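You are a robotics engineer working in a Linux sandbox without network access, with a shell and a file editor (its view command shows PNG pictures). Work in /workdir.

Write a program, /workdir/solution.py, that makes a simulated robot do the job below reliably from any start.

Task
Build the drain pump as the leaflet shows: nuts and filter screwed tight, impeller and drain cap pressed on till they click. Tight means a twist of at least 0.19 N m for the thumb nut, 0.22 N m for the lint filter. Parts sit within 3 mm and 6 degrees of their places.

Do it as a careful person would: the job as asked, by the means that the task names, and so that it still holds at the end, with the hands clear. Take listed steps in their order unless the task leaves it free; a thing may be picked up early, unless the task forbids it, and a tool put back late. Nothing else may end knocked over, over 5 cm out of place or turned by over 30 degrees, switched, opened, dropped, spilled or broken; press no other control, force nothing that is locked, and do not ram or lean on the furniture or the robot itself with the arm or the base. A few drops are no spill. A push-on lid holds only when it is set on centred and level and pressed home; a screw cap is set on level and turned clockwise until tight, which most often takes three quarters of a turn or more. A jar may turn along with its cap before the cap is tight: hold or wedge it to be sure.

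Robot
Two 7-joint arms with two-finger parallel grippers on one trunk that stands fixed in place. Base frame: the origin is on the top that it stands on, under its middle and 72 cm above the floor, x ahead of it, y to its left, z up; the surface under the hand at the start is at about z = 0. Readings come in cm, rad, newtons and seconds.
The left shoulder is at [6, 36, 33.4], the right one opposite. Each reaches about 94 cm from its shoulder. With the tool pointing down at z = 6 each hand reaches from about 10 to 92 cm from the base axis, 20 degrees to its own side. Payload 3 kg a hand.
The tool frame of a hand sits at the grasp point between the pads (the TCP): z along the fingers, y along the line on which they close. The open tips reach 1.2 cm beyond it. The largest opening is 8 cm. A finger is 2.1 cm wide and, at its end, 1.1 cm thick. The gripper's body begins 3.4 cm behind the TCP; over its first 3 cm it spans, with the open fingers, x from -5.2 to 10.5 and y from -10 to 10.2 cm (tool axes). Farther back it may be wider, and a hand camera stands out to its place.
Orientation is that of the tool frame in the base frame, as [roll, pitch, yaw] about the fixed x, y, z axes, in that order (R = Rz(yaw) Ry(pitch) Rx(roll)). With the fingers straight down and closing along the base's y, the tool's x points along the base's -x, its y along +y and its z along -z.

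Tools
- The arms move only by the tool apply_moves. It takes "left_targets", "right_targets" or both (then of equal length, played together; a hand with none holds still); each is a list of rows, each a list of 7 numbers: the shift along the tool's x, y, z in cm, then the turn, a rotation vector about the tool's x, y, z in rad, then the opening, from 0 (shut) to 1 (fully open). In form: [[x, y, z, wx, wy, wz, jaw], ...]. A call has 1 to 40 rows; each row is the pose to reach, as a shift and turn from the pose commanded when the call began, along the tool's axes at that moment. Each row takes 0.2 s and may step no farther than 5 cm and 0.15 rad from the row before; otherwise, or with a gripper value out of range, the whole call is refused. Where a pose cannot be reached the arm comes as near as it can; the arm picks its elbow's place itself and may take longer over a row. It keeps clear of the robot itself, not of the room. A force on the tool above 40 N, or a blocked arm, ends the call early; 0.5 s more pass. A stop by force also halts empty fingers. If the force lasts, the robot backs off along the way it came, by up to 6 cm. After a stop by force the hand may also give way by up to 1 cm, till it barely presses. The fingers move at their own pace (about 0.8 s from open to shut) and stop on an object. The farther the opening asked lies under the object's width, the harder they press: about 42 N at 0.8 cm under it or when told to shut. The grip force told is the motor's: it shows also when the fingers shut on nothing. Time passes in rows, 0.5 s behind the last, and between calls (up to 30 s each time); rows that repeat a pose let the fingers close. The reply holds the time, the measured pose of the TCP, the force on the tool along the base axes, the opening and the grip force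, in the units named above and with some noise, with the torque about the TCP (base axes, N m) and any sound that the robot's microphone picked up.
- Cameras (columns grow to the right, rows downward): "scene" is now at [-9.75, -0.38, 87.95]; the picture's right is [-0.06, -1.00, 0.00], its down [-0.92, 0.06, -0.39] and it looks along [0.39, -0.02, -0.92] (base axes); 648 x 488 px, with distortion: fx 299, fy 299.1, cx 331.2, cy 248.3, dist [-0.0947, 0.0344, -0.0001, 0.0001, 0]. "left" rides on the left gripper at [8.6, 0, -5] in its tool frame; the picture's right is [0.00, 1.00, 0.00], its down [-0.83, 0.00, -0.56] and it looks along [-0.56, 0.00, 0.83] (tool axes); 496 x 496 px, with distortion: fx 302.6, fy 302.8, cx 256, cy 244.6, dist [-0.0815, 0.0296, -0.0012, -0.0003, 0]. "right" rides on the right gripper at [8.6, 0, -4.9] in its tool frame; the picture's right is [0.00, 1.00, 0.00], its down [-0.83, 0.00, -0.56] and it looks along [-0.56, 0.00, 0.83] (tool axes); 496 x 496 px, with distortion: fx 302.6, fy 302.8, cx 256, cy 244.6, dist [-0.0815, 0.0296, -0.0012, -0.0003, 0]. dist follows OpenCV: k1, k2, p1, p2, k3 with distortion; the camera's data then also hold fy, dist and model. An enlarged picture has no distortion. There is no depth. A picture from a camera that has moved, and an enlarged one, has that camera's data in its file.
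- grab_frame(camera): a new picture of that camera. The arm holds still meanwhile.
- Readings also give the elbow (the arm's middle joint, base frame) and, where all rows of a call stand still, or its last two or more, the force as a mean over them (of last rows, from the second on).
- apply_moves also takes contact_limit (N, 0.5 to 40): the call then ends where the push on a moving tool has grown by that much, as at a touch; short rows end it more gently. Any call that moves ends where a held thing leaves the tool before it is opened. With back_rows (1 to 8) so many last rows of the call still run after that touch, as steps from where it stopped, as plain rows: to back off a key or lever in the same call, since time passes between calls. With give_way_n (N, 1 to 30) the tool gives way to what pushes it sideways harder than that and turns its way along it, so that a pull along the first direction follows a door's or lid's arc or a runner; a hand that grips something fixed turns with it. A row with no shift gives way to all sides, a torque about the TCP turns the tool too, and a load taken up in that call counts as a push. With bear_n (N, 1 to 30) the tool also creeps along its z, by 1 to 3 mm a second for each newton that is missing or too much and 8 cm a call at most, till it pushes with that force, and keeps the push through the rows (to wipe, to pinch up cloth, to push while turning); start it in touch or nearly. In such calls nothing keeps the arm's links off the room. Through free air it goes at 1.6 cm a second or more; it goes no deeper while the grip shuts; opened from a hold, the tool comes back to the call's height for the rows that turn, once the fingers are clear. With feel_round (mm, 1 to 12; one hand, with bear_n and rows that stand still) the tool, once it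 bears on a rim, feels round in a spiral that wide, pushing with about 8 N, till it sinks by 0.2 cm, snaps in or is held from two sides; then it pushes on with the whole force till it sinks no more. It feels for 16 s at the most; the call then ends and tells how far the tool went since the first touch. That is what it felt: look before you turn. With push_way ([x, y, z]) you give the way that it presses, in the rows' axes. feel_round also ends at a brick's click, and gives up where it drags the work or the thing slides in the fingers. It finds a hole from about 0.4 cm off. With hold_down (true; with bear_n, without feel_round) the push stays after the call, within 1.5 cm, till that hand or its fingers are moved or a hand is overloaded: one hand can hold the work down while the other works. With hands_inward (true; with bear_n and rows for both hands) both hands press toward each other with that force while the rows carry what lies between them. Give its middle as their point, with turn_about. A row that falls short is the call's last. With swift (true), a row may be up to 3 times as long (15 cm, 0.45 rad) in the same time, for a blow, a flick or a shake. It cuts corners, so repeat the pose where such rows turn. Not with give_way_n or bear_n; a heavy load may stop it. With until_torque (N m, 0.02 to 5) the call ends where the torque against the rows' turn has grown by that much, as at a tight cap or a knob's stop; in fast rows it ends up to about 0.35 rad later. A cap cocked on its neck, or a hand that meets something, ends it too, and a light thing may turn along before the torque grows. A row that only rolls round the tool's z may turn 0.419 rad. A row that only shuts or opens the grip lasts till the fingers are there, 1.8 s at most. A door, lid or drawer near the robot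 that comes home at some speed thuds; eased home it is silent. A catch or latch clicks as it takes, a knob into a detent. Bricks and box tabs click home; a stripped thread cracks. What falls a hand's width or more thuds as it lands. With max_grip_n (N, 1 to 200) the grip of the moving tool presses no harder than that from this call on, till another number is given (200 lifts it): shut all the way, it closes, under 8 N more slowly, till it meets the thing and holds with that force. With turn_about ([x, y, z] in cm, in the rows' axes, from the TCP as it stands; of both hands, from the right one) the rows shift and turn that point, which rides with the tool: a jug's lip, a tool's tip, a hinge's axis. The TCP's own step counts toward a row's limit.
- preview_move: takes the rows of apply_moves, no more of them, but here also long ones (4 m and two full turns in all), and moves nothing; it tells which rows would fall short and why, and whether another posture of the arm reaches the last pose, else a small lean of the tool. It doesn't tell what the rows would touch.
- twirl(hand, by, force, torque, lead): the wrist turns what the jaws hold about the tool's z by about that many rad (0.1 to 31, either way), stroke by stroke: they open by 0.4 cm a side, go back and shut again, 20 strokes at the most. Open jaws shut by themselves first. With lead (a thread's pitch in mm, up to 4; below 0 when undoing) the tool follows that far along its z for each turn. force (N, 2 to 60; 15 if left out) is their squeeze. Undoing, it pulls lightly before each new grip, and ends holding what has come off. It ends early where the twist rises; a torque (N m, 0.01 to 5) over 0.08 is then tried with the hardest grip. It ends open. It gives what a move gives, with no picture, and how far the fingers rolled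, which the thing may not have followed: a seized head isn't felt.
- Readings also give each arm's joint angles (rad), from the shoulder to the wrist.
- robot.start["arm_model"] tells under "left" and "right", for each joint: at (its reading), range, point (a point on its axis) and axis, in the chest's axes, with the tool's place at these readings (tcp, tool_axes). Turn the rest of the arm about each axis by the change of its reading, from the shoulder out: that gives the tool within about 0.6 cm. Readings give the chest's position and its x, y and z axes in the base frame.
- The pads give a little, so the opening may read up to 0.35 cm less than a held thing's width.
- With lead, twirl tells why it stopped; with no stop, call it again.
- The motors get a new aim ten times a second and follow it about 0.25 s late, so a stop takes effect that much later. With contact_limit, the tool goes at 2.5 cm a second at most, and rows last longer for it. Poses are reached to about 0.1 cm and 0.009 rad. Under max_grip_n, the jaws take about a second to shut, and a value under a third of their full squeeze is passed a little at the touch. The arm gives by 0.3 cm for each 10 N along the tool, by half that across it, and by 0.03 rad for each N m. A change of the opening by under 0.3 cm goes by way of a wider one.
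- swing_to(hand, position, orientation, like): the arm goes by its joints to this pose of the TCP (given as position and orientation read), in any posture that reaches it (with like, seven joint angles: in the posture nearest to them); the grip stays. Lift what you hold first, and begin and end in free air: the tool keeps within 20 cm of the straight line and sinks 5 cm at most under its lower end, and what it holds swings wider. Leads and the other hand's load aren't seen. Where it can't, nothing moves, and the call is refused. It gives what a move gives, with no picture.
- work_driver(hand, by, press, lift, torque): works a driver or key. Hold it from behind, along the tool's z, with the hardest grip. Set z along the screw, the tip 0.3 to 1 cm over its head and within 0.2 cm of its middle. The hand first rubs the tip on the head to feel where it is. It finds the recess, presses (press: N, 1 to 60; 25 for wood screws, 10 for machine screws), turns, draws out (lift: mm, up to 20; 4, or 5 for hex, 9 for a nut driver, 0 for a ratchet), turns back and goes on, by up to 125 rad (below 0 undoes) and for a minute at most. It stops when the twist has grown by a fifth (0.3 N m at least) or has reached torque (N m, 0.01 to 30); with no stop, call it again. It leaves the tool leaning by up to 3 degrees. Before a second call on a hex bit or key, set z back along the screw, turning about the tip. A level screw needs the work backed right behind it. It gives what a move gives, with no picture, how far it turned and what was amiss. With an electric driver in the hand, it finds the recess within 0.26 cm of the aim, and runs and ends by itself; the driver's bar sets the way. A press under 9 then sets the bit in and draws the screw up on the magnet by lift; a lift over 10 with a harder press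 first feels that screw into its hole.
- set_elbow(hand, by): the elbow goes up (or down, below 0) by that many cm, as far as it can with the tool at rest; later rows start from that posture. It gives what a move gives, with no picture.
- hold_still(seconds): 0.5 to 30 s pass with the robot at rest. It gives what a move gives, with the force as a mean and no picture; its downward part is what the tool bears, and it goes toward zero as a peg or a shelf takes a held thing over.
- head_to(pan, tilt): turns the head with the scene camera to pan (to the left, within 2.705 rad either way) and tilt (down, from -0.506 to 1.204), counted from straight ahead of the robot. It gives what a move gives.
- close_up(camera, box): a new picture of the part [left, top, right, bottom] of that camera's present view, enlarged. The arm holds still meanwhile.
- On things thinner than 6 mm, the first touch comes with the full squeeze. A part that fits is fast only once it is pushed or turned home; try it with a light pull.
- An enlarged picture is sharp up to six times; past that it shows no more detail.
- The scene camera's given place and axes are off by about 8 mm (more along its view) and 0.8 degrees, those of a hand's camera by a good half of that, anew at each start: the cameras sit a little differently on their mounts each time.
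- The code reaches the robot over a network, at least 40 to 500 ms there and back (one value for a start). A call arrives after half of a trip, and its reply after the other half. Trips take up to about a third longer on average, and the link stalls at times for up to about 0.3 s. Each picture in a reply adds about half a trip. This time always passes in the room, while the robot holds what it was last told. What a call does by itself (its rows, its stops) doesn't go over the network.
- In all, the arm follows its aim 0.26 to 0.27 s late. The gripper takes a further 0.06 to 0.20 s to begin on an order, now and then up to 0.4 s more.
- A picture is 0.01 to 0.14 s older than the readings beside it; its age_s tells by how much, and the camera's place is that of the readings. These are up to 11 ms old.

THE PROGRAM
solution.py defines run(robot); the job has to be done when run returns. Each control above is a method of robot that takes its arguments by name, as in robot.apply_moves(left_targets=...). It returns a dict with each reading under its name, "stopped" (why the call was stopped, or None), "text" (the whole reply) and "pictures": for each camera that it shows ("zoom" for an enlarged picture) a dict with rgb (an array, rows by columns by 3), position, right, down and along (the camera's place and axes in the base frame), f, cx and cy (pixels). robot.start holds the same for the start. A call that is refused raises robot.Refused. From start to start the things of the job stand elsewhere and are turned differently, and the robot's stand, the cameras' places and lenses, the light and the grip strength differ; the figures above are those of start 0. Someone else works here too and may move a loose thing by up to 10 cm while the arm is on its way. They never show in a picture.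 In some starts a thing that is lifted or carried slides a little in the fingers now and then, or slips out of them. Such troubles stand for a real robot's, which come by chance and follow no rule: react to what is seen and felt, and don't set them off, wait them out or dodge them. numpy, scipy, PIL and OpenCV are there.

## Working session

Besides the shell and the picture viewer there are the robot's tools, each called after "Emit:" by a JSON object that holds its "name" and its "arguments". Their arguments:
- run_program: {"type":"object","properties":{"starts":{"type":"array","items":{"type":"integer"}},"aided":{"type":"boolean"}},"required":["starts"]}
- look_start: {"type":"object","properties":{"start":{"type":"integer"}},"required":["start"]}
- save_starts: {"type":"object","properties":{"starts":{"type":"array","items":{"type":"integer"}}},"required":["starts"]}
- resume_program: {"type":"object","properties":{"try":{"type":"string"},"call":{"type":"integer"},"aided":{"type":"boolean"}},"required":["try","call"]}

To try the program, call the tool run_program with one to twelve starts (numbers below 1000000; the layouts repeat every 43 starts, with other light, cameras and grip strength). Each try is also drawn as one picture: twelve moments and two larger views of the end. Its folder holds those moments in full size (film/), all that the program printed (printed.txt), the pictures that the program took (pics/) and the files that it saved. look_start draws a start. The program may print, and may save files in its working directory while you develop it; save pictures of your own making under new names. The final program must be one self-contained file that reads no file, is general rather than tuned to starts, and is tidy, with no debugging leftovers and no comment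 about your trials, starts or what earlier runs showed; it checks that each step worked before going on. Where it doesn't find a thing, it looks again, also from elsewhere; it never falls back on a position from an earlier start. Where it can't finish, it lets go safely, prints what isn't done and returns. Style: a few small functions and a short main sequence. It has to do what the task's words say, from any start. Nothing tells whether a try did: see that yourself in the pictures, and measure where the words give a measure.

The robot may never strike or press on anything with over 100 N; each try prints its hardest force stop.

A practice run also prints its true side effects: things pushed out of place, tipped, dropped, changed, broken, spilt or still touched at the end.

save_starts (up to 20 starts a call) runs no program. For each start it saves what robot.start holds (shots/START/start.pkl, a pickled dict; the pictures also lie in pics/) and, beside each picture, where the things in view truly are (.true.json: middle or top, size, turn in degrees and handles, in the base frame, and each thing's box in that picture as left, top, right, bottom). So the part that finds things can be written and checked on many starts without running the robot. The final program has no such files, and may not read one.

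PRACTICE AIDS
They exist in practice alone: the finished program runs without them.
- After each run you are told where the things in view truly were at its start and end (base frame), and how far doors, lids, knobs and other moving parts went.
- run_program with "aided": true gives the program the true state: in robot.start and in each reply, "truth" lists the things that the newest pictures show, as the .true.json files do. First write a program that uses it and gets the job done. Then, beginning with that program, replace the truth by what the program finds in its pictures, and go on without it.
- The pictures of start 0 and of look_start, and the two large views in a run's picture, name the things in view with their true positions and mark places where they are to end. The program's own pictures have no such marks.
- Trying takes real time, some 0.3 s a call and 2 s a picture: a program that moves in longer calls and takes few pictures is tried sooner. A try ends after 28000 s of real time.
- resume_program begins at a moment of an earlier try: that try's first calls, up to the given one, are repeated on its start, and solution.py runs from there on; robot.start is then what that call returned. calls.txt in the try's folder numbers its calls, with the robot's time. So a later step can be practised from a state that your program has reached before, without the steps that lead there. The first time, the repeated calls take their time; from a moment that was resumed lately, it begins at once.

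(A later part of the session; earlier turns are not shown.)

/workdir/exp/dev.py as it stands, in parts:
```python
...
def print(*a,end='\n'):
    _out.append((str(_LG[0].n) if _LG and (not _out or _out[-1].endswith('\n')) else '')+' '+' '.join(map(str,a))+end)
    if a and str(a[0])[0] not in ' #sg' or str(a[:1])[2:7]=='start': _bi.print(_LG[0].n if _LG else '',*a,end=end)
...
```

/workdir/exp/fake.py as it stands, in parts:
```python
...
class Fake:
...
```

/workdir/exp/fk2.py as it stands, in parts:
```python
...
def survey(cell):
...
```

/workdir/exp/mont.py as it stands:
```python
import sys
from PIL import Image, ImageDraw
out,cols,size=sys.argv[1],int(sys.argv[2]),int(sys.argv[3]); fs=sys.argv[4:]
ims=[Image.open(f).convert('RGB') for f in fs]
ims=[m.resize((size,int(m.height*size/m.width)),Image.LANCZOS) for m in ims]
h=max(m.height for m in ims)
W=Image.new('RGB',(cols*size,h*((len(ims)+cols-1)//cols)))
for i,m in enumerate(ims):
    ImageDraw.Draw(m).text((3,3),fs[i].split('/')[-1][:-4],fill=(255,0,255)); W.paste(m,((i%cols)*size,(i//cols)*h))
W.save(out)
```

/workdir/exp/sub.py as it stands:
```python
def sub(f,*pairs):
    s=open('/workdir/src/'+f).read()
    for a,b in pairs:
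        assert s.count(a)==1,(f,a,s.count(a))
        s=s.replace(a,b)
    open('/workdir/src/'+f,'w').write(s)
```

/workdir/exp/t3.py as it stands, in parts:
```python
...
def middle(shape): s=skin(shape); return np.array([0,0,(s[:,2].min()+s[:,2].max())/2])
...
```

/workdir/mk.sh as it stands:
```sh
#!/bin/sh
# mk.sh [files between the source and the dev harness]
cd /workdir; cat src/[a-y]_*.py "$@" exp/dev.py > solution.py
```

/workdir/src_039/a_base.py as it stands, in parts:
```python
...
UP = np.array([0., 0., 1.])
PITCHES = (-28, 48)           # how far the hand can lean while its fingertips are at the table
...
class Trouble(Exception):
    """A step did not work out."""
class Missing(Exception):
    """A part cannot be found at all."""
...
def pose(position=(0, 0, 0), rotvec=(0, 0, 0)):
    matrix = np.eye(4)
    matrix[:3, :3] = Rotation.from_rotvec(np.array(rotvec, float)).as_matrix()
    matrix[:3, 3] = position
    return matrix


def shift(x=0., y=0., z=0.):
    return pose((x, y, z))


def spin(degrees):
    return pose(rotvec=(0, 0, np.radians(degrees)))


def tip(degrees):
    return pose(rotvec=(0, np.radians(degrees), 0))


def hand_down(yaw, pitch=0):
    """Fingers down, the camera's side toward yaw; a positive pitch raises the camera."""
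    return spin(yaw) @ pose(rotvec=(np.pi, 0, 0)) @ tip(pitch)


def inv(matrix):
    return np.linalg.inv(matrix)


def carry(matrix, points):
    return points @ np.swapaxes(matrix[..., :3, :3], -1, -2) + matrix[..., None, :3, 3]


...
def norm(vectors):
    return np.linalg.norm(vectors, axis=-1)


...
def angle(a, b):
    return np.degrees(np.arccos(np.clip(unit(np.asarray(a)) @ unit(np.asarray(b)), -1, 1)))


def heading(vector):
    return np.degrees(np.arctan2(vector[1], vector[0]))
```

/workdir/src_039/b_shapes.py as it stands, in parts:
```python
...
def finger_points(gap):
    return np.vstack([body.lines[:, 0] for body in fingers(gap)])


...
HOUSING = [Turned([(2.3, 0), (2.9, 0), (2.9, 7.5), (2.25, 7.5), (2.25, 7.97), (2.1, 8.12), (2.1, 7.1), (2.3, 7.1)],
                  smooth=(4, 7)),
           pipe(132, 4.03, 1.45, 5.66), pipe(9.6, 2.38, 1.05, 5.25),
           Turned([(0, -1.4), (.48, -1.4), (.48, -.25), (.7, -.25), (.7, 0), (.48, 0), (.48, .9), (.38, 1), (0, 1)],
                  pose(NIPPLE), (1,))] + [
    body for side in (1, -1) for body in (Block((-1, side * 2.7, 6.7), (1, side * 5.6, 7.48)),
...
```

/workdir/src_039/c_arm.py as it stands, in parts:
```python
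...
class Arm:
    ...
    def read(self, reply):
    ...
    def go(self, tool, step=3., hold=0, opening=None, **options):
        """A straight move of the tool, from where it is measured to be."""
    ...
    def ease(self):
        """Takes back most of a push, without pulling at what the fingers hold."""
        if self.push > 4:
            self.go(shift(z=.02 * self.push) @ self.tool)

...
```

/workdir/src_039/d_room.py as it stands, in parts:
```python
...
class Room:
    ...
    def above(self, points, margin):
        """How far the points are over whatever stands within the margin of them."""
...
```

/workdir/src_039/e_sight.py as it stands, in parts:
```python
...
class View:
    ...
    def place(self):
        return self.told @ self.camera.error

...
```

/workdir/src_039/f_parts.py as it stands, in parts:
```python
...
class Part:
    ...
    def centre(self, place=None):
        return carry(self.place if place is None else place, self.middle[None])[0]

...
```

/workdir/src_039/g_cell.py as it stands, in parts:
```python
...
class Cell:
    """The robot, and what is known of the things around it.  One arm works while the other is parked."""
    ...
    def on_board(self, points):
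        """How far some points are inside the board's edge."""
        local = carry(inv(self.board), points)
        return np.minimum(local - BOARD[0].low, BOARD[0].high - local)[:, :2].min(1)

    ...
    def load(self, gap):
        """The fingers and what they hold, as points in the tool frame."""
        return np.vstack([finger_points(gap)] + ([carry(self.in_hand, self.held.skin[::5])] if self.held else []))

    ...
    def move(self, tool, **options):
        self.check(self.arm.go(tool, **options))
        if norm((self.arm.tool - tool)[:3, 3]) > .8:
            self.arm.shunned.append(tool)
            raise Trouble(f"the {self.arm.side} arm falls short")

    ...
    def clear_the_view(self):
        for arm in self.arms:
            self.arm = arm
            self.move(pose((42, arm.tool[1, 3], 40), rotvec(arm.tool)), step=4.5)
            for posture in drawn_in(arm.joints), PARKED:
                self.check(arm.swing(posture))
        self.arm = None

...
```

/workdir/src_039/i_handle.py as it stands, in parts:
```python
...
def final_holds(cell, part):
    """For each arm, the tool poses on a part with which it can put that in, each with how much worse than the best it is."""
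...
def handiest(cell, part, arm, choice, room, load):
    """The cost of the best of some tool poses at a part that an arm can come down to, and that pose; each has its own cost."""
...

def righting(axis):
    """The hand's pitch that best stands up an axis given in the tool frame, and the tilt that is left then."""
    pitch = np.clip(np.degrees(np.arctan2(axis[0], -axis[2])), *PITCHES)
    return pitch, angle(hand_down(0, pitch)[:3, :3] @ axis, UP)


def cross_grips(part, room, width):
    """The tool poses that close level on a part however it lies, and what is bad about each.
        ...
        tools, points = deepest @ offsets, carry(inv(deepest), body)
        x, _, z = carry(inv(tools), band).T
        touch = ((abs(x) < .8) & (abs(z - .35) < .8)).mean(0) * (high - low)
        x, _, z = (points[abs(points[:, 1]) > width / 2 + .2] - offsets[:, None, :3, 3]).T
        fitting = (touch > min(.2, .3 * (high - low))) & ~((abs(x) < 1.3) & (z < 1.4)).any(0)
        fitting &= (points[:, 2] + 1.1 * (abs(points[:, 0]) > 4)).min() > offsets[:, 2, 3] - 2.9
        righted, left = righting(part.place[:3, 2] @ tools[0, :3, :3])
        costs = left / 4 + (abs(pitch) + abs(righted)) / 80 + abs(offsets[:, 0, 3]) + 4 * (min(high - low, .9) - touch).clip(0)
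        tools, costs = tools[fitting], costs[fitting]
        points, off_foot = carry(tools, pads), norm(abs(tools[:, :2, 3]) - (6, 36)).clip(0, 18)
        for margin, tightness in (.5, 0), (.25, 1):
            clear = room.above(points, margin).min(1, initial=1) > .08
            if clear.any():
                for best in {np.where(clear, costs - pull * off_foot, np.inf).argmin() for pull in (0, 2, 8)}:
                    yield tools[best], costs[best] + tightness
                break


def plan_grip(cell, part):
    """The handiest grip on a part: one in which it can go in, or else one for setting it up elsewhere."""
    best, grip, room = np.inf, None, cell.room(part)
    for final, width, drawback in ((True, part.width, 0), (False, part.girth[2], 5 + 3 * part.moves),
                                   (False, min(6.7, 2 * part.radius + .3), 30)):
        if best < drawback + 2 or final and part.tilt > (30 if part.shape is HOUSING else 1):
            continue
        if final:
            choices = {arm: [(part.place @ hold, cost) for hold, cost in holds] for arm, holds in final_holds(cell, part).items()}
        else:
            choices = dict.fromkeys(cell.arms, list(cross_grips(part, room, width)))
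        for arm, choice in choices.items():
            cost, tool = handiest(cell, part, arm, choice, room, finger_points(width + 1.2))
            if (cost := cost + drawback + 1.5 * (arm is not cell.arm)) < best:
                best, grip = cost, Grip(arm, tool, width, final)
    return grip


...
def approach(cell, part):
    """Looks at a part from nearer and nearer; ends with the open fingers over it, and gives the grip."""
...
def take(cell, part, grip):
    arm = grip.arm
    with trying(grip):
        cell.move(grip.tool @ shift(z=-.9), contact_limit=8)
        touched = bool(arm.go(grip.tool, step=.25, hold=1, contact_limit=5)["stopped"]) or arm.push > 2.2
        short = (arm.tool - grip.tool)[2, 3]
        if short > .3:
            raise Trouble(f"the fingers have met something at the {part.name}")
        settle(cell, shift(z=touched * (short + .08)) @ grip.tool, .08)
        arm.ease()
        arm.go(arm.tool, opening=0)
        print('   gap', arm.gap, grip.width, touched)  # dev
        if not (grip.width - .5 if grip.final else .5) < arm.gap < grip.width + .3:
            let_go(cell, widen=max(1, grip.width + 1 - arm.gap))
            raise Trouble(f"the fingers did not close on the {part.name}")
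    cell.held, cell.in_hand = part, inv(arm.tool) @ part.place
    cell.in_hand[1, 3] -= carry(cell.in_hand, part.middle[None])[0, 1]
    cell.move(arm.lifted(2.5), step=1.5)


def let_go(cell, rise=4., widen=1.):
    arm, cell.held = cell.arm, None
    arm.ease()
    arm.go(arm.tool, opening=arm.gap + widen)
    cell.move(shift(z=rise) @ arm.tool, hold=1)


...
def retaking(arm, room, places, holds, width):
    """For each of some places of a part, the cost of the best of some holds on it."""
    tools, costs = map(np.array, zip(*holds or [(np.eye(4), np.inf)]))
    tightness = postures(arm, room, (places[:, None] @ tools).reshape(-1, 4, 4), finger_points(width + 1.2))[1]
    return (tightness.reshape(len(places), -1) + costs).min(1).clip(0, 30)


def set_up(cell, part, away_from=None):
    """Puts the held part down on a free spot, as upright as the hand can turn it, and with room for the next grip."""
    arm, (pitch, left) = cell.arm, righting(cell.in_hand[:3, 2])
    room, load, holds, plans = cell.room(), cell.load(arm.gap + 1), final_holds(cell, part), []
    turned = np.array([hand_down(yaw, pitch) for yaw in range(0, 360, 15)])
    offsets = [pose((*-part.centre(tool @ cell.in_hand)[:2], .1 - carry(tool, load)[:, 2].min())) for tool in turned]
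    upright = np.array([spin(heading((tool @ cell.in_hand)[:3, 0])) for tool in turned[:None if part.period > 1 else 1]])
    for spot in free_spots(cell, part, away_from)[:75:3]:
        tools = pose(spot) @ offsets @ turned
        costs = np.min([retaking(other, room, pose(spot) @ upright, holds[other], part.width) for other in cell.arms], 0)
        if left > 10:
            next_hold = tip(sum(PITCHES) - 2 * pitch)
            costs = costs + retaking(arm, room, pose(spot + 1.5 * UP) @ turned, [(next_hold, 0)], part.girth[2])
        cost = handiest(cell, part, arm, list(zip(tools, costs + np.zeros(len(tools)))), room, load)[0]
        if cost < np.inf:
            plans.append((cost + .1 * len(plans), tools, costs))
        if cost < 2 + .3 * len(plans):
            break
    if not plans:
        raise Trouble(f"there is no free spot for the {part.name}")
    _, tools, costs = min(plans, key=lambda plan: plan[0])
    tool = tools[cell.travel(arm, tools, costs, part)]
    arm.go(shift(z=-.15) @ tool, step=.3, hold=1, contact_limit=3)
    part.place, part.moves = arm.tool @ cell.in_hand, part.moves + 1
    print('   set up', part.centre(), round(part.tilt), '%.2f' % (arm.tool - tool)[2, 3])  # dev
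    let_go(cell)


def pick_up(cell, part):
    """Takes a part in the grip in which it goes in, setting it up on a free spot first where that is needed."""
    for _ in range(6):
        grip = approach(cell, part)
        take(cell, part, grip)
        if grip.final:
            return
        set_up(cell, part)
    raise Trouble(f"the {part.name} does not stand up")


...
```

```bash
cd /workdir && cd runs/039_start42 && fs=$(ls pics/*.png | sed 's/pics\///' | sort -n | awk -F_ '$1>=305 && $1<=420 {print "pics/"$0}'); echo $fs; python3 /workdir/exp/mont.py /tmp/m.png 4 400 $(echo $fs | tr ' ' '\n' | head -12); python3 - <<E
import json
for n in 42,27,37:
    d=json.load(open(f'/workdir/shots/{n}/pics/000_scene.true.json'))
    d=d if isinstance(d,list) else d.get('things',d)
    for t in d: print(n,{k:v for k,v in t.items() if k not in('box',)})
E
```

```text
pics/305_zoom.png pics/306_zoom.png pics/307_zoom.png pics/308_zoom.png pics/309_zoom.png pics/310_zoom.png pics/311_zoom.png pics/312_zoom.png pics/313_zoom.png pics/321_zoom.png pics/327_zoom.png pics/332_zoom.png pics/349_zoom.png pics/353_zoom.png pics/361_zoom.png pics/369_zoom.png pics/372_zoom.png pics/398_zoom.png pics/402_zoom.png pics/418_zoom.png
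42 {'name': 'magnet rotor', 'centre': [15.4, 20.4, 3.5], 'size': [2.0, 2.0, 7.0], 'yaw': 152.0, 'tilt': 0, 'foot_top_z': [0.0, 7.0]}
42 {'name': 'brass bearing', 'centre': [27.8, 17.3, 1.8], 'size': [2.8, 2.8, 1.6], 'yaw': 47.0, 'tilt': 0, 'foot_top_z': [1.0, 2.6]}
42 {'name': 'shaft seal', 'centre': [18.5, 15.2, 0.5], 'size': [2.2, 2.2, 0.9], 'yaw': -117.0, 'tilt': 0, 'foot_top_z': [0.0, 0.9]}
42 {'name': 'red housing seal', 'centre': [33.5, 23.5, 2.0], 'size': [5.8, 5.8, 0.4], 'yaw': -90.0, 'tilt': 0, 'foot_top_z': [1.8, 2.2]}
42 {'name': 'pump housing', 'centre': [17.3, -21.6, 4.6], 'size': [11.2, 10.2, 8.1], 'yaw': -100.0, 'tilt': 11, 'foot_top_z': [-0.6, 9.8]}
42 {'name': 'green filter seal', 'centre': [40.9, 27.0, 2.0], 'size': [5.8, 5.8, 0.4], 'yaw': -90.0, 'tilt': 0, 'foot_top_z': [1.8, 2.2]}
42 {'name': 'thumb nut', 'centre': [27.3, -27.2, 2.2], 'size': [2.5, 2.5, 2.4], 'yaw': 147.0, 'tilt': 0, 'foot_top_z': [1.0, 3.4]}
42 {'name': 'thumb nut', 'centre': [41.7, 8.3, 2.2], 'size': [2.5, 2.5, 2.4], 'yaw': 134.0, 'tilt': 0, 'foot_top_z': [1.0, 3.4]}
42 {'name': 'impeller', 'centre': [37.4, 36.3, 1.0], 'size': [3.8, 3.8, 1.9], 'yaw': -42.0, 'tilt': 0, 'foot_top_z': [0.0, 1.9]}
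42 {'name': 'lint filter', 'centre': [15.2, 1.1, 3.6], 'size': [5.8, 5.8, 7.2], 'yaw': 67.0, 'tilt': 0, 'foot_top_z': [0.0, 7.2]}
42 {'name': 'drain cap', 'centre': [28.2, -31.6, 1.0], 'size': [1.8, 1.8, 2.0], 'yaw': 154.0, 'tilt': 0, 'foot_top_z': [0.0, 2.0]}
42 {'name': 'pump leaflet', 'centre': [58.6, 3.1, 13.3], 'size': [42.0, 19.3, 26.5], 'yaw': -94.0, 'tilt': 0, 'foot_top_z': [0.0, 26.5]}
42 {'name': 'pump motor', 'centre': [31.7, 2.0, 8.7], 'size': [16.0, 12.0, 15.3], 'yaw': -90.0, 'tilt': 0, 'foot_top_z': [1.0, 16.3]}
42 {'name': 'blue work board', 'centre': [32.5, 2.0, 1.0], 'size': [62.0, 25.0, 2.0], 'yaw': -90.0, 'tilt': 0, 'foot_top_z': [0.0, 2.0]}
27 {'name': 'magnet rotor', 'centre': [49.5, 27.1, 3.5], 'size': [2.0, 2.0, 7.0], 'yaw': -77.0, 'tilt': 0, 'foot_top_z': [0.0, 7.0]}
27 {'name': 'brass bearing', 'centre': [24.2, 31.1, 1.8], 'size': [2.8, 2.8, 1.6], 'yaw': -179.0, 'tilt': 0, 'foot_top_z': [1.0, 2.6]}
27 {'name': 'shaft seal', 'centre': [18.9, 21.7, 0.9], 'size': [2.2, 2.2, 0.9], 'yaw': 40.0, 'tilt': 29, 'foot_top_z': [-0.2, 2.1]}
27 {'name': 'red housing seal', 'centre': [33.5, 23.5, 2.0], 'size': [5.8, 5.8, 0.4], 'yaw': -90.0, 'tilt': 0, 'foot_top_z': [1.8, 2.2]}
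27 {'name': 'pump housing', 'centre': [40.8, -19.3, 5.1], 'size': [11.2, 10.2, 8.1], 'yaw': 93.0, 'tilt': 0, 'foot_top_z': [1.0, 9.1]}
27 {'name': 'green filter seal', 'centre': [40.9, 27.0, 2.0], 'size': [5.8, 5.8, 0.4], 'yaw': -90.0, 'tilt': 0, 'foot_top_z': [1.8, 2.2]}
27 {'name': 'thumb nut', 'centre': [44.1, 6.5, 2.2], 'size': [2.5, 2.5, 2.4], 'yaw': -5.0, 'tilt': 0, 'foot_top_z': [1.0, 3.4]}
27 {'name': 'thumb nut', 'centre': [22.9, 6.8, 2.2], 'size': [2.5, 2.5, 2.4], 'yaw': -94.0, 'tilt': 0, 'foot_top_z': [1.0, 3.4]}
27 {'name': 'impeller', 'centre': [16.6, 6.9, 1.0], 'size': [3.8, 3.8, 1.9], 'yaw': 42.0, 'tilt': 0, 'foot_top_z': [0.0, 1.9]}
27 {'name': 'lint filter', 'centre': [19.1, -33.2, 2.8], 'size': [5.8, 5.8, 7.2], 'yaw': -1.0, 'tilt': 75, 'foot_top_z': [-1.2, 6.9]}
27 {'name': 'drain cap', 'centre': [27.0, -17.6, 2.0], 'size': [1.8, 1.8, 2.0], 'yaw': -73.0, 'tilt': 0, 'foot_top_z': [1.0, 3.0]}
27 {'name': 'pump leaflet', 'centre': [61.2, -4.8, 13.3], 'size': [42.0, 19.3, 26.5], 'yaw': -92.0, 'tilt': 0, 'foot_top_z': [0.0, 26.5]}
37 {'name': 'magnet rotor', 'centre': [47.4, 31.6, 3.5], 'size': [2.0, 2.0, 7.0], 'yaw': 163.0, 'tilt': 0, 'foot_top_z': [0.0, 7.0]}
37 {'name': 'brass bearing', 'centre': [16.7, 9.1, 0.8], 'size': [2.8, 2.8, 1.6], 'yaw': 58.0, 'tilt': 0, 'foot_top_z': [0.0, 1.6]}
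37 {'name': 'shaft seal', 'centre': [33.7, 38.6, 1.1], 'size': [2.2, 2.2, 0.9], 'yaw': -8.0, 'tilt': 41, 'foot_top_z': [-0.1, 2.2]}
37 {'name': 'red housing seal', 'centre': [33.5, 28.5, 2.0], 'size': [5.8, 5.8, 0.4], 'yaw': -90.0, 'tilt': 0, 'foot_top_z': [1.8, 2.2]}
37 {'name': 'pump housing', 'centre': [39.6, -16.3, 5.1], 'size': [11.2, 10.2, 8.1], 'yaw': 161.0, 'tilt': 0, 'foot_top_z': [1.0, 9.1]}
37 {'name': 'green filter seal', 'centre': [40.9, 32.0, 2.0], 'size': [5.8, 5.8, 0.4], 'yaw': -90.0, 'tilt': 0, 'foot_top_z': [1.8, 2.2]}
37 {'name': 'thumb nut', 'centre': [29.9, -25.9, 1.2], 'size': [2.5, 2.5, 2.4], 'yaw': 159.0, 'tilt': 0, 'foot_top_z': [0.0, 2.4]}
37 {'name': 'thumb nut', 'centre': [20.7, -13.9, 2.2], 'size': [2.5, 2.5, 2.4], 'yaw': 163.0, 'tilt': 0, 'foot_top_z': [1.0, 3.4]}
37 {'name': 'impeller', 'centre': [21.0, 26.1, 2.0], 'size': [3.8, 3.8, 1.9], 'yaw': -113.0, 'tilt': 0, 'foot_top_z': [1.0, 2.9]}
37 {'name': 'lint filter', 'centre': [17.5, -20.9, 3.6], 'size': [5.8, 5.8, 7.2], 'yaw': 61.0, 'tilt': 0, 'foot_top_z': [0.0, 7.2]}
37 {'name': 'drain cap', 'centre': [30.6, -4.0, 2.0], 'size': [1.8, 1.8, 2.0], 'yaw': -135.0, 'tilt': 0, 'foot_top_z': [1.0, 3.0]}
37 {'name': 'pump leaflet', 'centre': [60.6, 8.7, 13.3], 'size': [42.0, 19.3, 26.5], 'yaw': -90.0, 'tilt': 0, 'foot_top_z': [0.0, 26.5]}
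37 {'name': 'pump motor', 'centre': [31.7, 7.0, 8.7], 'size': [16.0, 12.0, 15.3], 'yaw': -90.0, 'tilt': 0, 'foot_top_z': [1.0, 16.3]}
```

View /tmp/m.png

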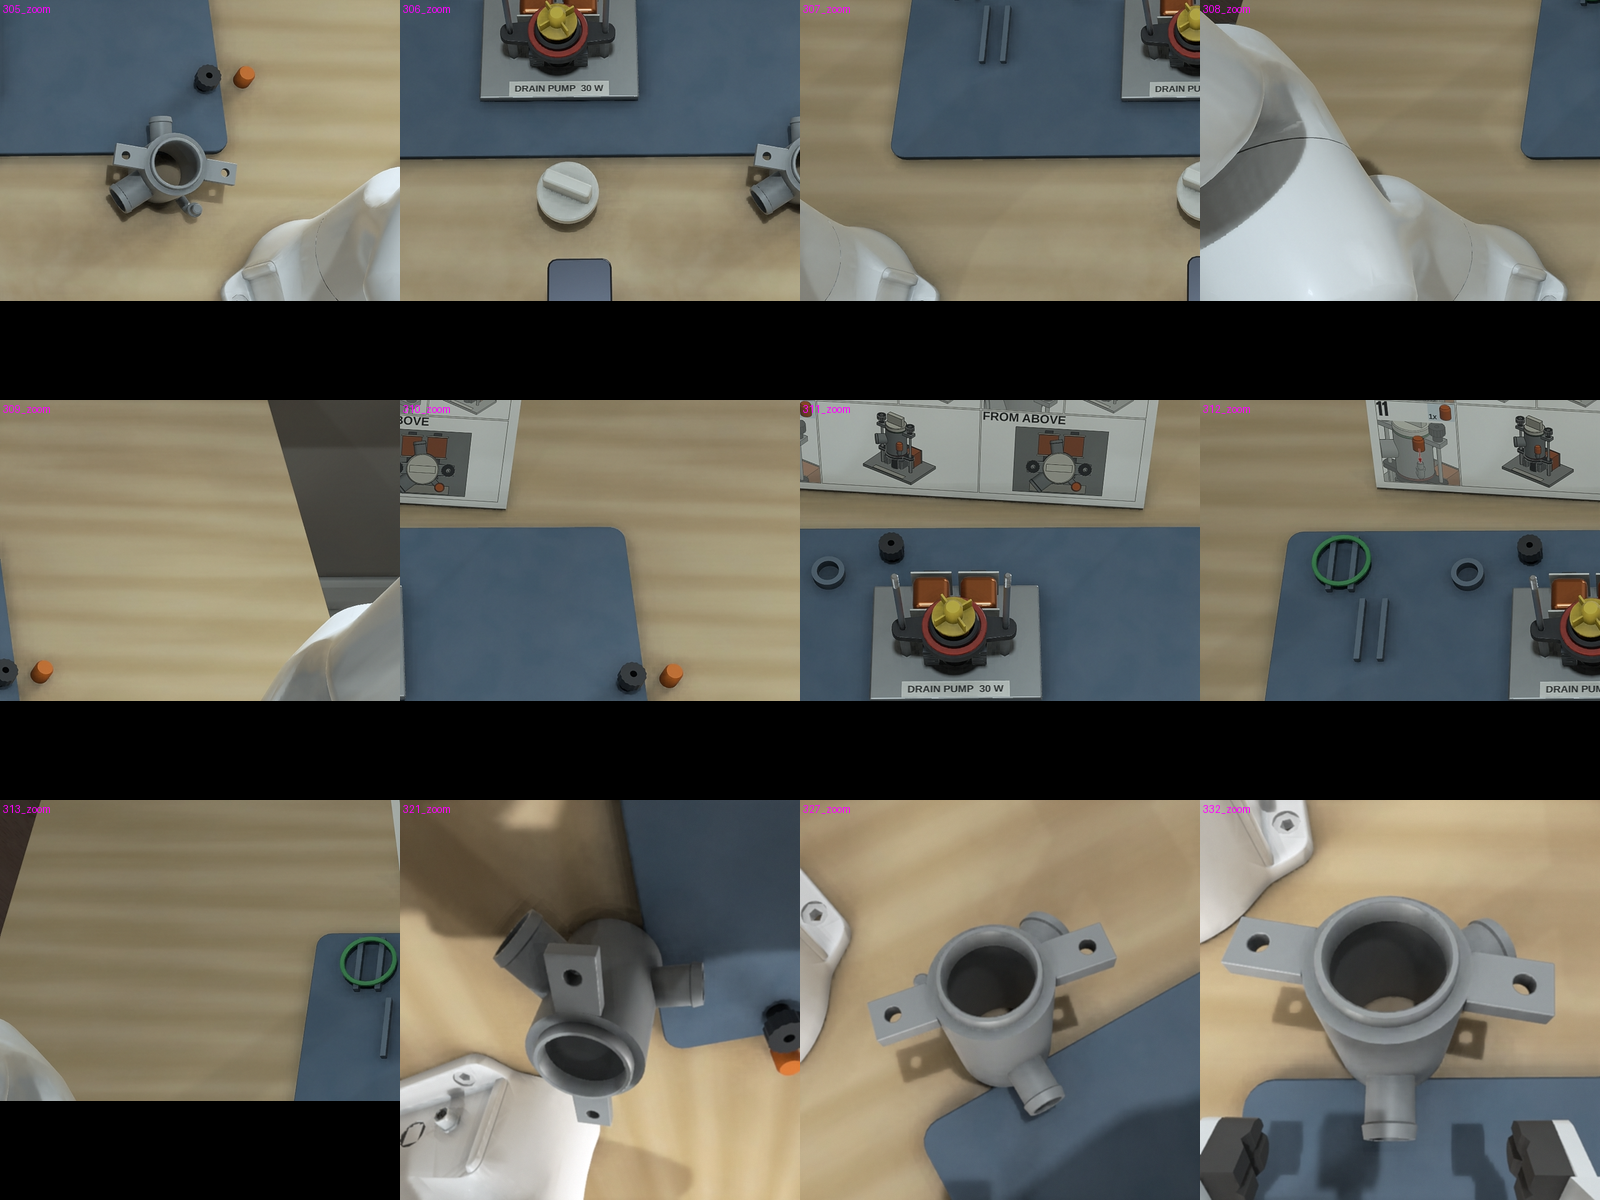

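```bash
cd /workdir/runs/039_start42 && fs=$(ls pics/*.png | sed 's/pics\///' | sort -n | awk -F_ '$1>=332 && $1<=470 {print "pics/"$0}'); echo $fs; python3 /workdir/exp/mont.py /tmp/m.png 4 400 $(echo $fs | tr ' ' '\n' | head -12); grep -n close_up calls.txt | sed -n '50,90p' | tr '\n' ';'; ls pics/*.png | sed 's/pics\///' | sort -n | sed -n '54,94p' | tr '\n' ' '; for n in 321 327 332 349 353 361 369 372 398 402; do python3 -c "
import json;d=json.load(open('pics/${n}_zoom.json'));print($n,{k:d[k] for k in d if k in('position','along','down','f','camera')})"; done
```

```text
pics/332_zoom.png pics/349_zoom.png pics/353_zoom.png pics/361_zoom.png pics/369_zoom.png pics/372_zoom.png pics/398_zoom.png pics/402_zoom.png pics/418_zoom.png pics/422_zoom.png pics/441_zoom.png pics/445_zoom.png pics/462_zoom.png pics/466_zoom.png
237:237 388.4 s close_up;247:247 402.6 s close_up;248:248 402.8 s close_up;250:250 406.1 s close_up;251:251 406.3 s close_up;258:258 414.6 s close_up;259:259 414.7 s close_up;266:266 428.4 s close_up;267:267 458.6 s close_up;268:268 458.7 s close_up;269:269 458.8 s close_up;270:270 458.9 s close_up;271:271 459.1 s close_up;272:272 459.2 s close_up;273:273 459.4 s close_up;274:274 459.5 s close_up;275:275 459.6 s close_up;276:276 459.8 s close_up;283:283 486.4 s close_up;288:288 524.2 s close_up;292:292 550.2 s close_up;308:308 591.2 s close_up;311:311 624.9 s close_up;318:318 666.6 s close_up;325:325 708.0 s close_up;328:328 733.6 s close_up;352:352 791.5 s close_up;355:355 817.4 s close_up;371:371 853.7 s close_up;374:374 880.4 s close_up;393:393 923.2 s close_up;396:396 950.2 s close_up;413:413 988.2 s close_up;416:416 1015.4 s close_up;434:434 1058.5 s close_up;438:438 1070.7 s close_up;441:441 1099.0 s close_up;458:458 1140.5 s close_up;461:461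 1169.4 s close_up;480:480 1214.3 s close_up;483:483 1242.5 s close_up;272_zoom.png 282_zoom.png 283_zoom.png 285_zoom.png 286_zoom.png 294_zoom.png 295_zoom.png 302_zoom.png 303_zoom.png 305_zoom.png 306_zoom.png 307_zoom.png 308_zoom.png 309_zoom.png 310_zoom.png 311_zoom.png 312_zoom.png 313_zoom.png 321_zoom.png 327_zoom.png 332_zoom.png 349_zoom.png 353_zoom.png 361_zoom.png 369_zoom.png 372_zoom.png 398_zoom.png 402_zoom.png 418_zoom.png 422_zoom.png 441_zoom.png 445_zoom.png 462_zoom.png 466_zoom.png 484_zoom.png 489_zoom.png 492_zoom.png 510_zoom.png 513_zoom.png 533_zoom.png 536_zoom.png 321 {'position': [20.23, -8.55, 21.56], 'down': [-0.1683, -0.6316, 0.7568], 'along': [-0.1941, -0.7315, -0.6536], 'f': 504.5}
327 {'position': [22.13, -24.77, 25.19], 'down': [0.8616, -0.4982, -0.0976], 'along': [-0.0815, 0.0539, -0.9952], 'f': 499.1}
332 {'position': [20.65, -21.53, 19.12], 'down': [0.9713, -0.0152, -0.2373], 'along': [-0.2372, 0.0069, -0.9714], 'f': 438.8}
349 {'position': [40.19, -9.84, 25.77], 'down': [-0.5841, -0.5855, 0.5622], 'along': [-0.3982, -0.3968, -0.8271], 'f': 500.8}
353 {'position': [29.83, -8.45, 25.73], 'down': [0.4128, -0.7151, 0.5641], 'along': [0.2836, -0.4876, -0.8258], 'f': 500.8}
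361 {'position': [-9.75, 0.0, 87.95], 'down': [-0.9192, -0.0005, -0.3937], 'along': [0.3937, 0.0002, -0.9192], 'f': 1583.3}
369 {'position': [20.34, -7.39, 25.59], 'down': [0.715, -0.415, 0.5627], 'along': [0.4842, -0.2866, -0.8266], 'f': 501.1}
372 {'position': [27.99, -11.69, 20.71], 'down': [0.8152, -0.5723, 0.0891], 'along': [0.0765, -0.046, -0.996], 'f': 452.7}
398 {'position': [32.94, -15.58, 27.29], 'down': [0.8404, -0.4855, 0.2409], 'along': [0.2072, -0.1229, -0.9706], 'f': 500.9}
402 {'position': [32.37, -15.41, 20.66], 'down': [0.8634, -0.497, 0.0868], 'along': [0.0756, -0.0427, -0.9963], 'f': 457.4}
```

View /tmp/m.png

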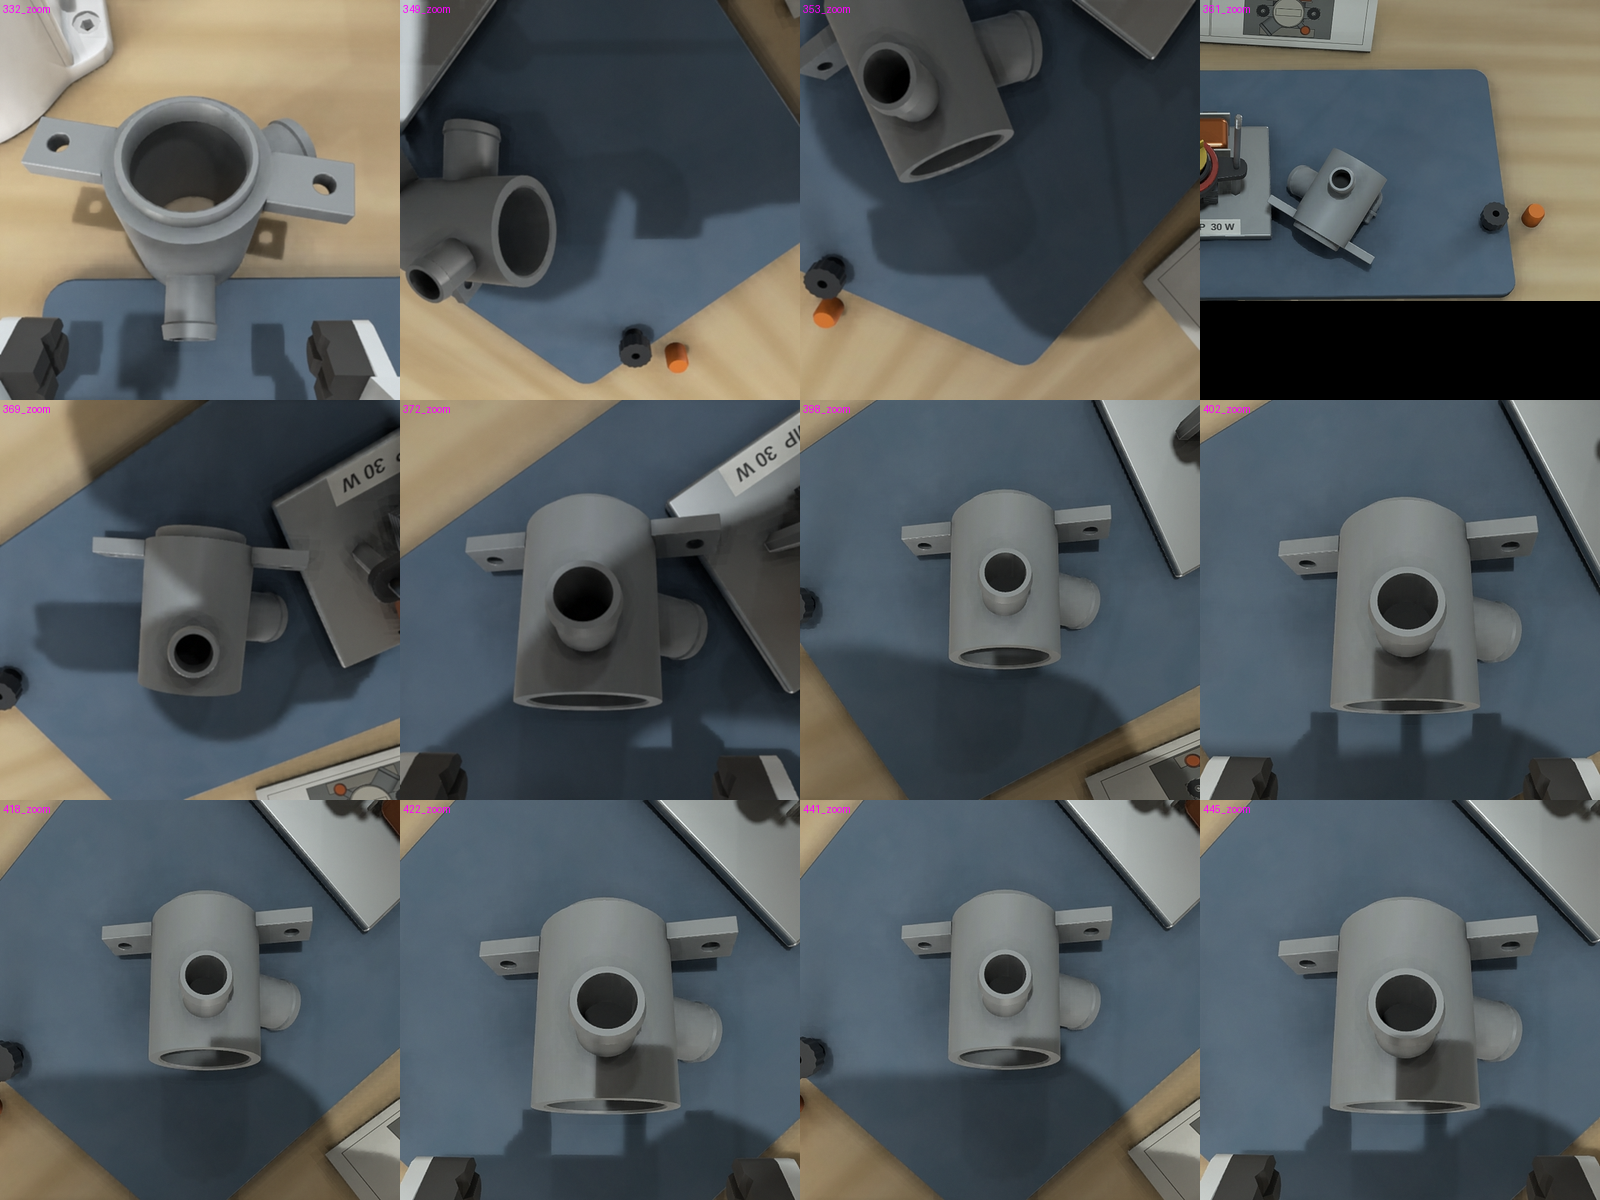

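```bash
cd /workdir && ./mk.sh exp/nolim.py && cat exp/nolim.py && sed -n 1,60p exp/fake.py && cat > /tmp/t1.py <<'E'
import sys; exec(open('/workdir/exp/fake.py').read().split("if __name__")[0])
g=type('g',(),{})(); g.__dict__=G
for p in range(-52,84,4): print(p, round(-g.carry(g.hand_down(0,p),g.HAND)[:,2].min(),2), round(-g.carry(g.hand_down(0,p),g.finger_points(7))[:,2].min(),2),end=' | ')
E
python3 /tmp/t1.py; sed -n '292,308p' runs/039_start42/calls.txt | tr '\n' ';'
```

```text
LIMIT=9999
"""kinematic fake robot for offline checks: python3 exp/fake.py LAYOUT"""
import sys,pickle,json,glob,numpy as np
from scipy.spatial.transform import Rotation
G={}; exec(compile(open('solution.py').read(),'solution.py','exec'),G)
class Fake:
    class Refused(Exception): pass
    def __init__(s,n):
        s.start=pickle.load(open(f'shots/{n}/start.pkl','rb')); s.state={k:v for k,v in s.start.items() if k not in('pictures','arm_model')}
        d=json.load(open(f'shots/{n}/pics/000_scene.true.json')); s.truth=d if isinstance(d,list) else d['things']
        s.arms={k:G['Arm'](s,k) for k in('left','right')}
    def put(s,k,T,q,dt):
        a=s.arms[k]; a.tool,a.joints=T,q; s.state['clock']+=dt
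        s.state.update({k+'_position':T[:3,3].tolist(),k+'_orientation':Rotation.from_matrix(T[:3,:3]).as_euler('xyz').tolist(),k+'_joint angles':list(q)}); return dict(s.state,stopped=None)
    def swing_to(s,hand,position,orientation,like):
        T=G['pose'](position,Rotation.from_euler('xyz',orientation).as_rotvec()); return s.put(hand,T,np.array(like),1+np.abs(np.array(like)-s.arms[hand].joints).max()*1.4)
    def apply_moves(s,**kw):
        k='left' if 'left_targets' in kw else 'right'; rows=kw[k+'_targets']; r=rows[-1]; a=s.arms[k]; s.state[k+"_finger_gap"]=max(8*r[6],1); T=a.tool@G['pose'](r[:3],r[3:6])
        return s.put(k,T,s.ik(a,T),.7+.2*len(rows))
    def ik(s,a,T):
        q,ok=a.solve(T[None],a.joints)
        if not ok[0] and (G['norm'](a.chain(q)[0][0,:3,3]-T[:3,3])>.3 or (q[0]<a.limits[:,0]).any() or (q[0]>a.limits[:,1]).any()): print('!! row unreachable',a.side,T[:3,3],q)
        return q[0]
    def twirl(s,**kw): return dict(s.state,stopped='twist')
    def hold_still(s,**kw): return dict(s.state,stopped=None)
    def head_to(s,**kw): return dict(s.state)
    def grab_frame(s,camera): return dict(pictures={camera:s.start['pictures'][camera]},truth=s.truth)
    def close_up(s,camera,box): return dict(pictures={'zoom':s.start['pictures'][camera]},truth=s.truth)
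if __name__=='__main__':
    for n in sys.argv[1:]: print('layout',n); G['run'](Fake(n))
-52 4.85 1.54 | -48 4.18 1.56 | -44 3.5 1.57 | -40 2.8 1.57 | -36 2.09 1.57 | -32 1.37 1.56 | -28 0.64 1.54 | -24 -0.09 1.51 | -20 -0.83 1.48 | -16 -1.55 1.43 | -12 -2.16 1.39 | -8 -2.23 1.33 | -4 -2.28 1.27 | 0 -2.3 1.2 | 4 -2.29 1.27 | 8 -2.24 1.33 | 12 -2.13 1.39 | 16 -2.0 1.43 | 20 -1.85 1.48 | 24 -1.63 1.51 | 28 -1.39 1.54 | 32 -1.06 1.56 | 36 -0.58 1.57 | 40 -0.1 1.57 | 44 0.38 1.57 | 48 0.85 1.56 | 52 1.33 1.54 | 56 1.79 1.52 | 60 2.25 1.48 | 64 2.7 1.44 | 68 3.14 1.4 | 72 3.55 1.34 | 76 3.96 1.28 | 80 4.34 1.21 | 292 550.2 s close_up;293 553.4 s apply_moves;294 555.0 s apply_moves;295 556.0 s apply_moves;296 557.0 s apply_moves;297 558.7 s apply_moves;298 559.7 s apply_moves;299 576.7 s apply_moves;300 578.5 s swing_to;301 579.5 s apply_moves;302 582.5 s apply_moves;303 583.5 s apply_moves;304 584.7 s apply_moves;305 587.0 s apply_moves;306 590.1 s swing_to;307 591.1 s apply_moves;308 591.2 s close_up;
```

```bash
cd /workdir && cat > /tmp/e1.py <<'E'
exec(open('/workdir/exp/sub.py').read())
sub('i_handle.py',
('''def righting(axis):
    """The hand's pitch that best stands up an axis given in the tool frame, and the tilt that is left then."""
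    pitch = np.clip(np.degrees(np.arctan2(axis[0], -axis[2])), *PITCHES)
    return pitch, angle(hand_down(0, pitch)[:3, :3] @ axis, UP)
''','''def leans(height):
    """How far the hand can lean either way with its pads at a height over the table."""
    return PITCHES + np.clip(height - 2, 0, 2.4) * np.array([-5.5, 8])


def righting(axis, height=0):
    """The hand's pitch that best stands up an axis given in the tool frame, and the tilt that is left then."""
    pitch = np.clip(np.degrees(np.arctan2(axis[0], -axis[2])), *leans(height))
    return pitch, angle(hand_down(0, pitch)[:3, :3] @ axis, UP)


def roomy(tools, costs, room, pads):
    """The best of some tool poses that leave the fingers room, also of those that keep away from the arms' feet."""
    points, off_foot = carry(tools, pads), norm(abs(tools[:, :2, 3]) - (6, 36)).clip(0, 18)
    for margin, tightness in (.5, 0), (.25, 1):
        clear = room.above(points, margin).min(1, initial=1) > .08
        if clear.any():
            return [(tools[best], costs[best] + tightness)
                    for best in {np.where(clear, costs - pull * off_foot, np.inf).argmin() for pull in (0, 2, 8)}]
    return []
'''),
('''        tools, costs = tools[fitting], costs[fitting]
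        points, off_foot = carry(tools, pads), norm(abs(tools[:, :2, 3]) - (6, 36)).clip(0, 18)
        for margin, tightness in (.5, 0), (.25, 1):
            clear = room.above(points, margin).min(1, initial=1) > .08
            if clear.any():
                for best in {np.where(clear, costs - pull * off_foot, np.inf).argmin() for pull in (0, 2, 8)}:
                    yield tools[best], costs[best] + tightness
                break
''','''        yield from roomy(tools[fitting], costs[fitting], room, pads)


def facing_sides(points, width):
    """The spots at which the pads find two sides that face each other, on some points in the tool frame.

    Each comes with how far from the pads' middles they touch.
    """
    for across in np.arange(points[:, 0].min() + .4, points[:, 0].max() - .3, .4):
        aside = abs(points[:, 0] - across)
        path = points[aside < 1.25]
        for depth in np.arange(path[:, 2].min() - .4, (points[:, 2] + 1.1 * (aside > 4)).min() + 2.9, .4):
            x, y, z = (path[path[:, 2] < depth + 1.45] - (across, 0, depth)).T
            sides = [(z > -.6) & (abs(y - end) < .08) for end in (y.min(), y.max())]
            if 1 < np.ptp(y) < width and all(side.any() for side in sides):
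                one, other = (np.array([x[side].mean(), z[side].mean() - .2]) for side in sides)
                if max(norm(one), norm(other), 1.4 * norm(one - other)) < .7:
                    yield (across, (y.min() + y.max()) / 2, depth), norm(one) + norm(other)


def nips(part, room, width):
    """Like cross_grips, but on any rim, pipe or ear of the part that has two sides facing each other."""
    body, pads = carry(part.place, part.skin), finger_points(width + 1.2)
    for yaw, pitch in product(heading(part.place[:3, 2]) + np.arange(0, 360, 15), np.linspace(*leans(np.ptp(body[:, 2])), 11)):
        facing, found = pose(part.centre()) @ hand_down(yaw, pitch), []
        for spot, off in facing_sides(carry(inv(facing), body), width):
            tool = facing @ pose(spot)
            low, high = leans(tool[2, 3] - body[:, 2].min())
            if low - 1 < pitch < high + 1:
                righted, left = righting(part.place[:3, 2] @ tool[:3, :3], (inv(part.place) @ tool)[2, 3])
                found.append((tool, left / 4 + (abs(pitch) + abs(righted)) / 80 + off + .2 * norm(np.array(spot))))
        if found:
            yield from roomy(*map(np.array, zip(*found)), room, pads)
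'''),
('''    for final, width, drawback in ((True, part.width, 0), (False, part.girth[2], 5 + 3 * part.moves),
                                   (False, min(6.7, 2 * part.radius + .3), 30)):
        if best < drawback + 2 or final and part.tilt > (30 if part.shape is HOUSING else 1):
            continue
''','''    widest, again = min(6.7, 2 * part.radius + .3), 3 * part.moves
    for kind, width, drawback in ((None, part.width, 0), (cross_grips, part.girth[2], 5 + again),
                                  (nips, widest, (9 if part.shape is HOUSING else 34) + again), (cross_grips, widest, 30 + again)):
        final = kind is None
        if best < drawback + 2 or final and part.tilt > (30 if part.shape is HOUSING else 1):
            continue
'''),
("list(cross_grips(part, room, width))","list(kind(part, room, width))"),
('''    cell.in_hand[1, 3] -= carry(cell.in_hand, part.middle[None])[0, 1]
''','''    cell.in_hand[1, 3] += (part.centre(inv(grip.tool) @ part.place) - part.centre(cell.in_hand))[1]
'''),
('''def let_go(cell, rise=4., widen=1.):
    arm, cell.held = cell.arm, None
    arm.ease()
    arm.go(arm.tool, opening=arm.gap + widen)
    cell.move(shift(z=rise) @ arm.tool, hold=1)
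''','''def let_go(cell, rise=4., widen=1., back=0.):
    """Opens the fingers, draws them back along themselves if they may be under something, and lifts the hand."""
    arm, cell.held = cell.arm, None
    arm.ease()
    arm.go(arm.tool, opening=arm.gap + widen)
    if back:
        cell.move(arm.tool @ shift(z=-back), step=1.5)
    cell.move(shift(z=rise) @ arm.tool, hold=1)
'''),
('''    arm, (pitch, left) = cell.arm, righting(cell.in_hand[:3, 2])
    room, load, holds, plans = cell.room(), cell.load(arm.gap + 1), final_holds(cell, part), []
    turned = np.array([hand_down(yaw, pitch) for yaw in range(0, 360, 15)])
''','''    arm, (pitch, left) = cell.arm, righting(cell.in_hand[:3, 2])
    room, load, holds, plans = cell.room(), cell.load(arm.gap + 1), final_holds(cell, part), []
    ways = {righting(cell.in_hand[:3, 2], share * inv(cell.in_hand)[2, 3] * (part.shape is HOUSING)) for share in (0, .75, 1)}
    turned, tilts = map(np.array, zip(*((hand_down(yaw, lean), tilt) for lean, tilt in ways for yaw in range(0, 360, 15))))
'''),
('''        if left > 10:
            next_hold = tip(sum(PITCHES) - 2 * pitch)
            costs = costs + retaking(arm, room, pose(spot + 1.5 * UP) @ turned, [(next_hold, 0)], part.girth[2])
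        cost = handiest(cell, part, arm, list(zip(tools, costs + np.zeros(len(tools)))), room, load)[0]
''','''        costs = costs + (tilts - tilts.min()) / 3
        if left > 10 and part.shape is not HOUSING:
            next_hold = tip(sum(PITCHES) - 2 * pitch)
            costs += retaking(arm, room, pose(spot + 1.5 * UP) @ turned, [(next_hold, 0)], part.girth[2])
        cost = handiest(cell, part, arm, list(zip(tools, costs)), room, load)[0]
'''),
('''    print('   set up', part.centre(), round(part.tilt), '%.2f' % (arm.tool - tool)[2, 3])  # dev
    let_go(cell)
''','''    print('   set up', part.centre(), round(part.tilt), '%.2f' % (arm.tool - tool)[2, 3])  # dev
    let_go(cell, back=4. * (part.shape is HOUSING))
'''),
('''    for _ in range(6):
        grip = approach(cell, part)
''','''    while part.moves < 10:
        grip = approach(cell, part)
'''),
('''    raise Trouble(f"the {part.name} does not stand up")''','''    raise Missing(f"the {part.name} does not stand up")'''),
)
E
python3 /tmp/e1.py && ./mk.sh exp/nolim.py && cat > /tmp/t2.py <<'E'
import sys,time; src=open('/workdir/exp/fk2.py').read().split("for n in args")[0]; exec(src)
np.set_printoptions(precision=1,suppress=True,linewidth=170)
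def setup(n,done):
    os.chdir('/workdir'); f=Fake(n); os.chdir('/tmp/fk')
    class R:
        _r=f; start=f.start; Refused=Fake.Refused
        def __getattr__(s,k): return getattr(f,k)
    cell=g.Cell(R()); cell.clear_the_view(); survey(cell)
    for p in cell.parts[:done]: p.mounted=True
    return cell
def lay(cell,p,x,y,az,tilt,turn):
    P=spin(az)@tip(tilt)@spin(turn); P=shift(*((x,y,0)-p.centre(P))[:2])@P; fl=float(cell.on_board(np.array([[x,y,0.]]))[0]>0)
    p.place=fall_to(p,P,fl); p.lost=False; p.moves=0
def fall_to(p,P,fl): return shift(z=fl-g.carry(P,p.skin)[:,2].min())@P
def describe(p,gr):
    if not gr: return None
    T=gr.tool; ih=g.inv(T)@p.place
    return gr.arm.side,'final' if gr.final else gr.width,'tcp',T[:3,3],'on part',g.inv(ih)[:3,3],'yaw %.0f pitch %.0f'%(g.heading(T[:3,0]),np.degrees(np.arcsin(T[2,0]))),np.array(g.righting(ih[:3,2],g.inv(ih)[2,3]))
if __name__=='__main__':
    cell=setup(27,9); p=cell.parts[9]
    for turn in 0,45,90:
        lay(cell,p,19.1,-33.2,-91,75,turn); t=time.time(); print('filter',turn,*(describe(p,g.plan_grip(cell,p)) or ['none']),'%.1fs'%(time.time()-t),flush=True)
    cell=setup(42,5); p=cell.parts[5]
    for tilt,turn in g.SPRAWLS:
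        lay(cell,p,33,-16,150,tilt,turn); t=time.time(); print('housing',tilt,turn,*(describe(p,g.plan_grip(cell,p)) or ['none']),'%.1fs'%(time.time()-t),flush=True)
E
OMP_NUM_THREADS=1 python3 /tmp/t2.py
```

```text
filter 0 left 6.7 tcp [ 20.  -31.7   2.7] on part [-0.3  0.8  2.1] yaw 44 pitch -30 [-28.4  76.4] 12.6s
filter 45 left 6.7 tcp [ 19.8 -31.8   2.4] on part [0.5 0.4 2.2] yaw 44 pitch -30 [-28.8  76.1] 12.1s
filter 90 left 6.7 tcp [ 19.8 -31.8   2.3] on part [ 0.7 -0.1  2.1] yaw 44 pitch -30 [-28.7  76.1] 10.6s
housing 113 170 left 6.7 tcp [ 32.  -15.7  10.2] on part [5.1 0.7 3. ] yaw -15 pitch 67 [-33.4  18.9] 13.4s
housing 73 50 left 6.7 tcp [ 34.3 -16.5  10.1] on part [-3.6  4.   4.3] yaw 150 pitch -9 [64.3  0. ] 13.0s
housing 68 -72 left 6.7 tcp [ 34.3 -19.2   9.4] on part [-3.5 -4.   3. ] yaw 150 pitch -9 [56.4  2.9] 11.5s
housing 68 88 left 6.7 tcp [ 31.6 -15.4  10.9] on part [-0.   4.7  7.6] yaw 150 pitch -9 [59.3  0. ] 13.3s
housing 63 178 left 6.7 tcp [ 36.4 -17.2   9.1] on part [4.8 0.8 2.6] yaw 165 pitch -9 [52.5 13.4] 11.6s
housing 79 174 left 5.8 tcp [ 32.7 -15.8   6.8] on part [1.3 0.1 4.7] yaw 150 pitch -18 [60.5  0. ] 13.5s
housing 115 21 left 6.7 tcp [ 29.8 -17.2   9.4] on part [-3.6  4.1  4.2] yaw 15 pitch 46 [-40.   52.7] 14.1s
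housing 119 -21 left 6.7 tcp [ 32.3 -13.2   9.5] on part [-3.6 -3.6  3.7] yaw 135 pitch -20 [61.8 40.4] 13.4s
housing 142 -21 left 6.7 tcp [ 31.1 -12.6   8.7] on part [-3.6 -3.6  3.6] yaw 135 pitch -9 [60.6 73.9] 15.1s
housing 90 -132 left 6.7 tcp [ 36.5 -18.    7.1] on part [ 0.3 -0.3  0. ] yaw 150 pitch 13 [48. 55.] 11.3s
housing 43 -130 left 6.7 tcp [ 31.5 -15.1   8.2] on part [ 0.2 -0.2  6.9] yaw -30 pitch 13 [-30.   0.] 12.4s
```

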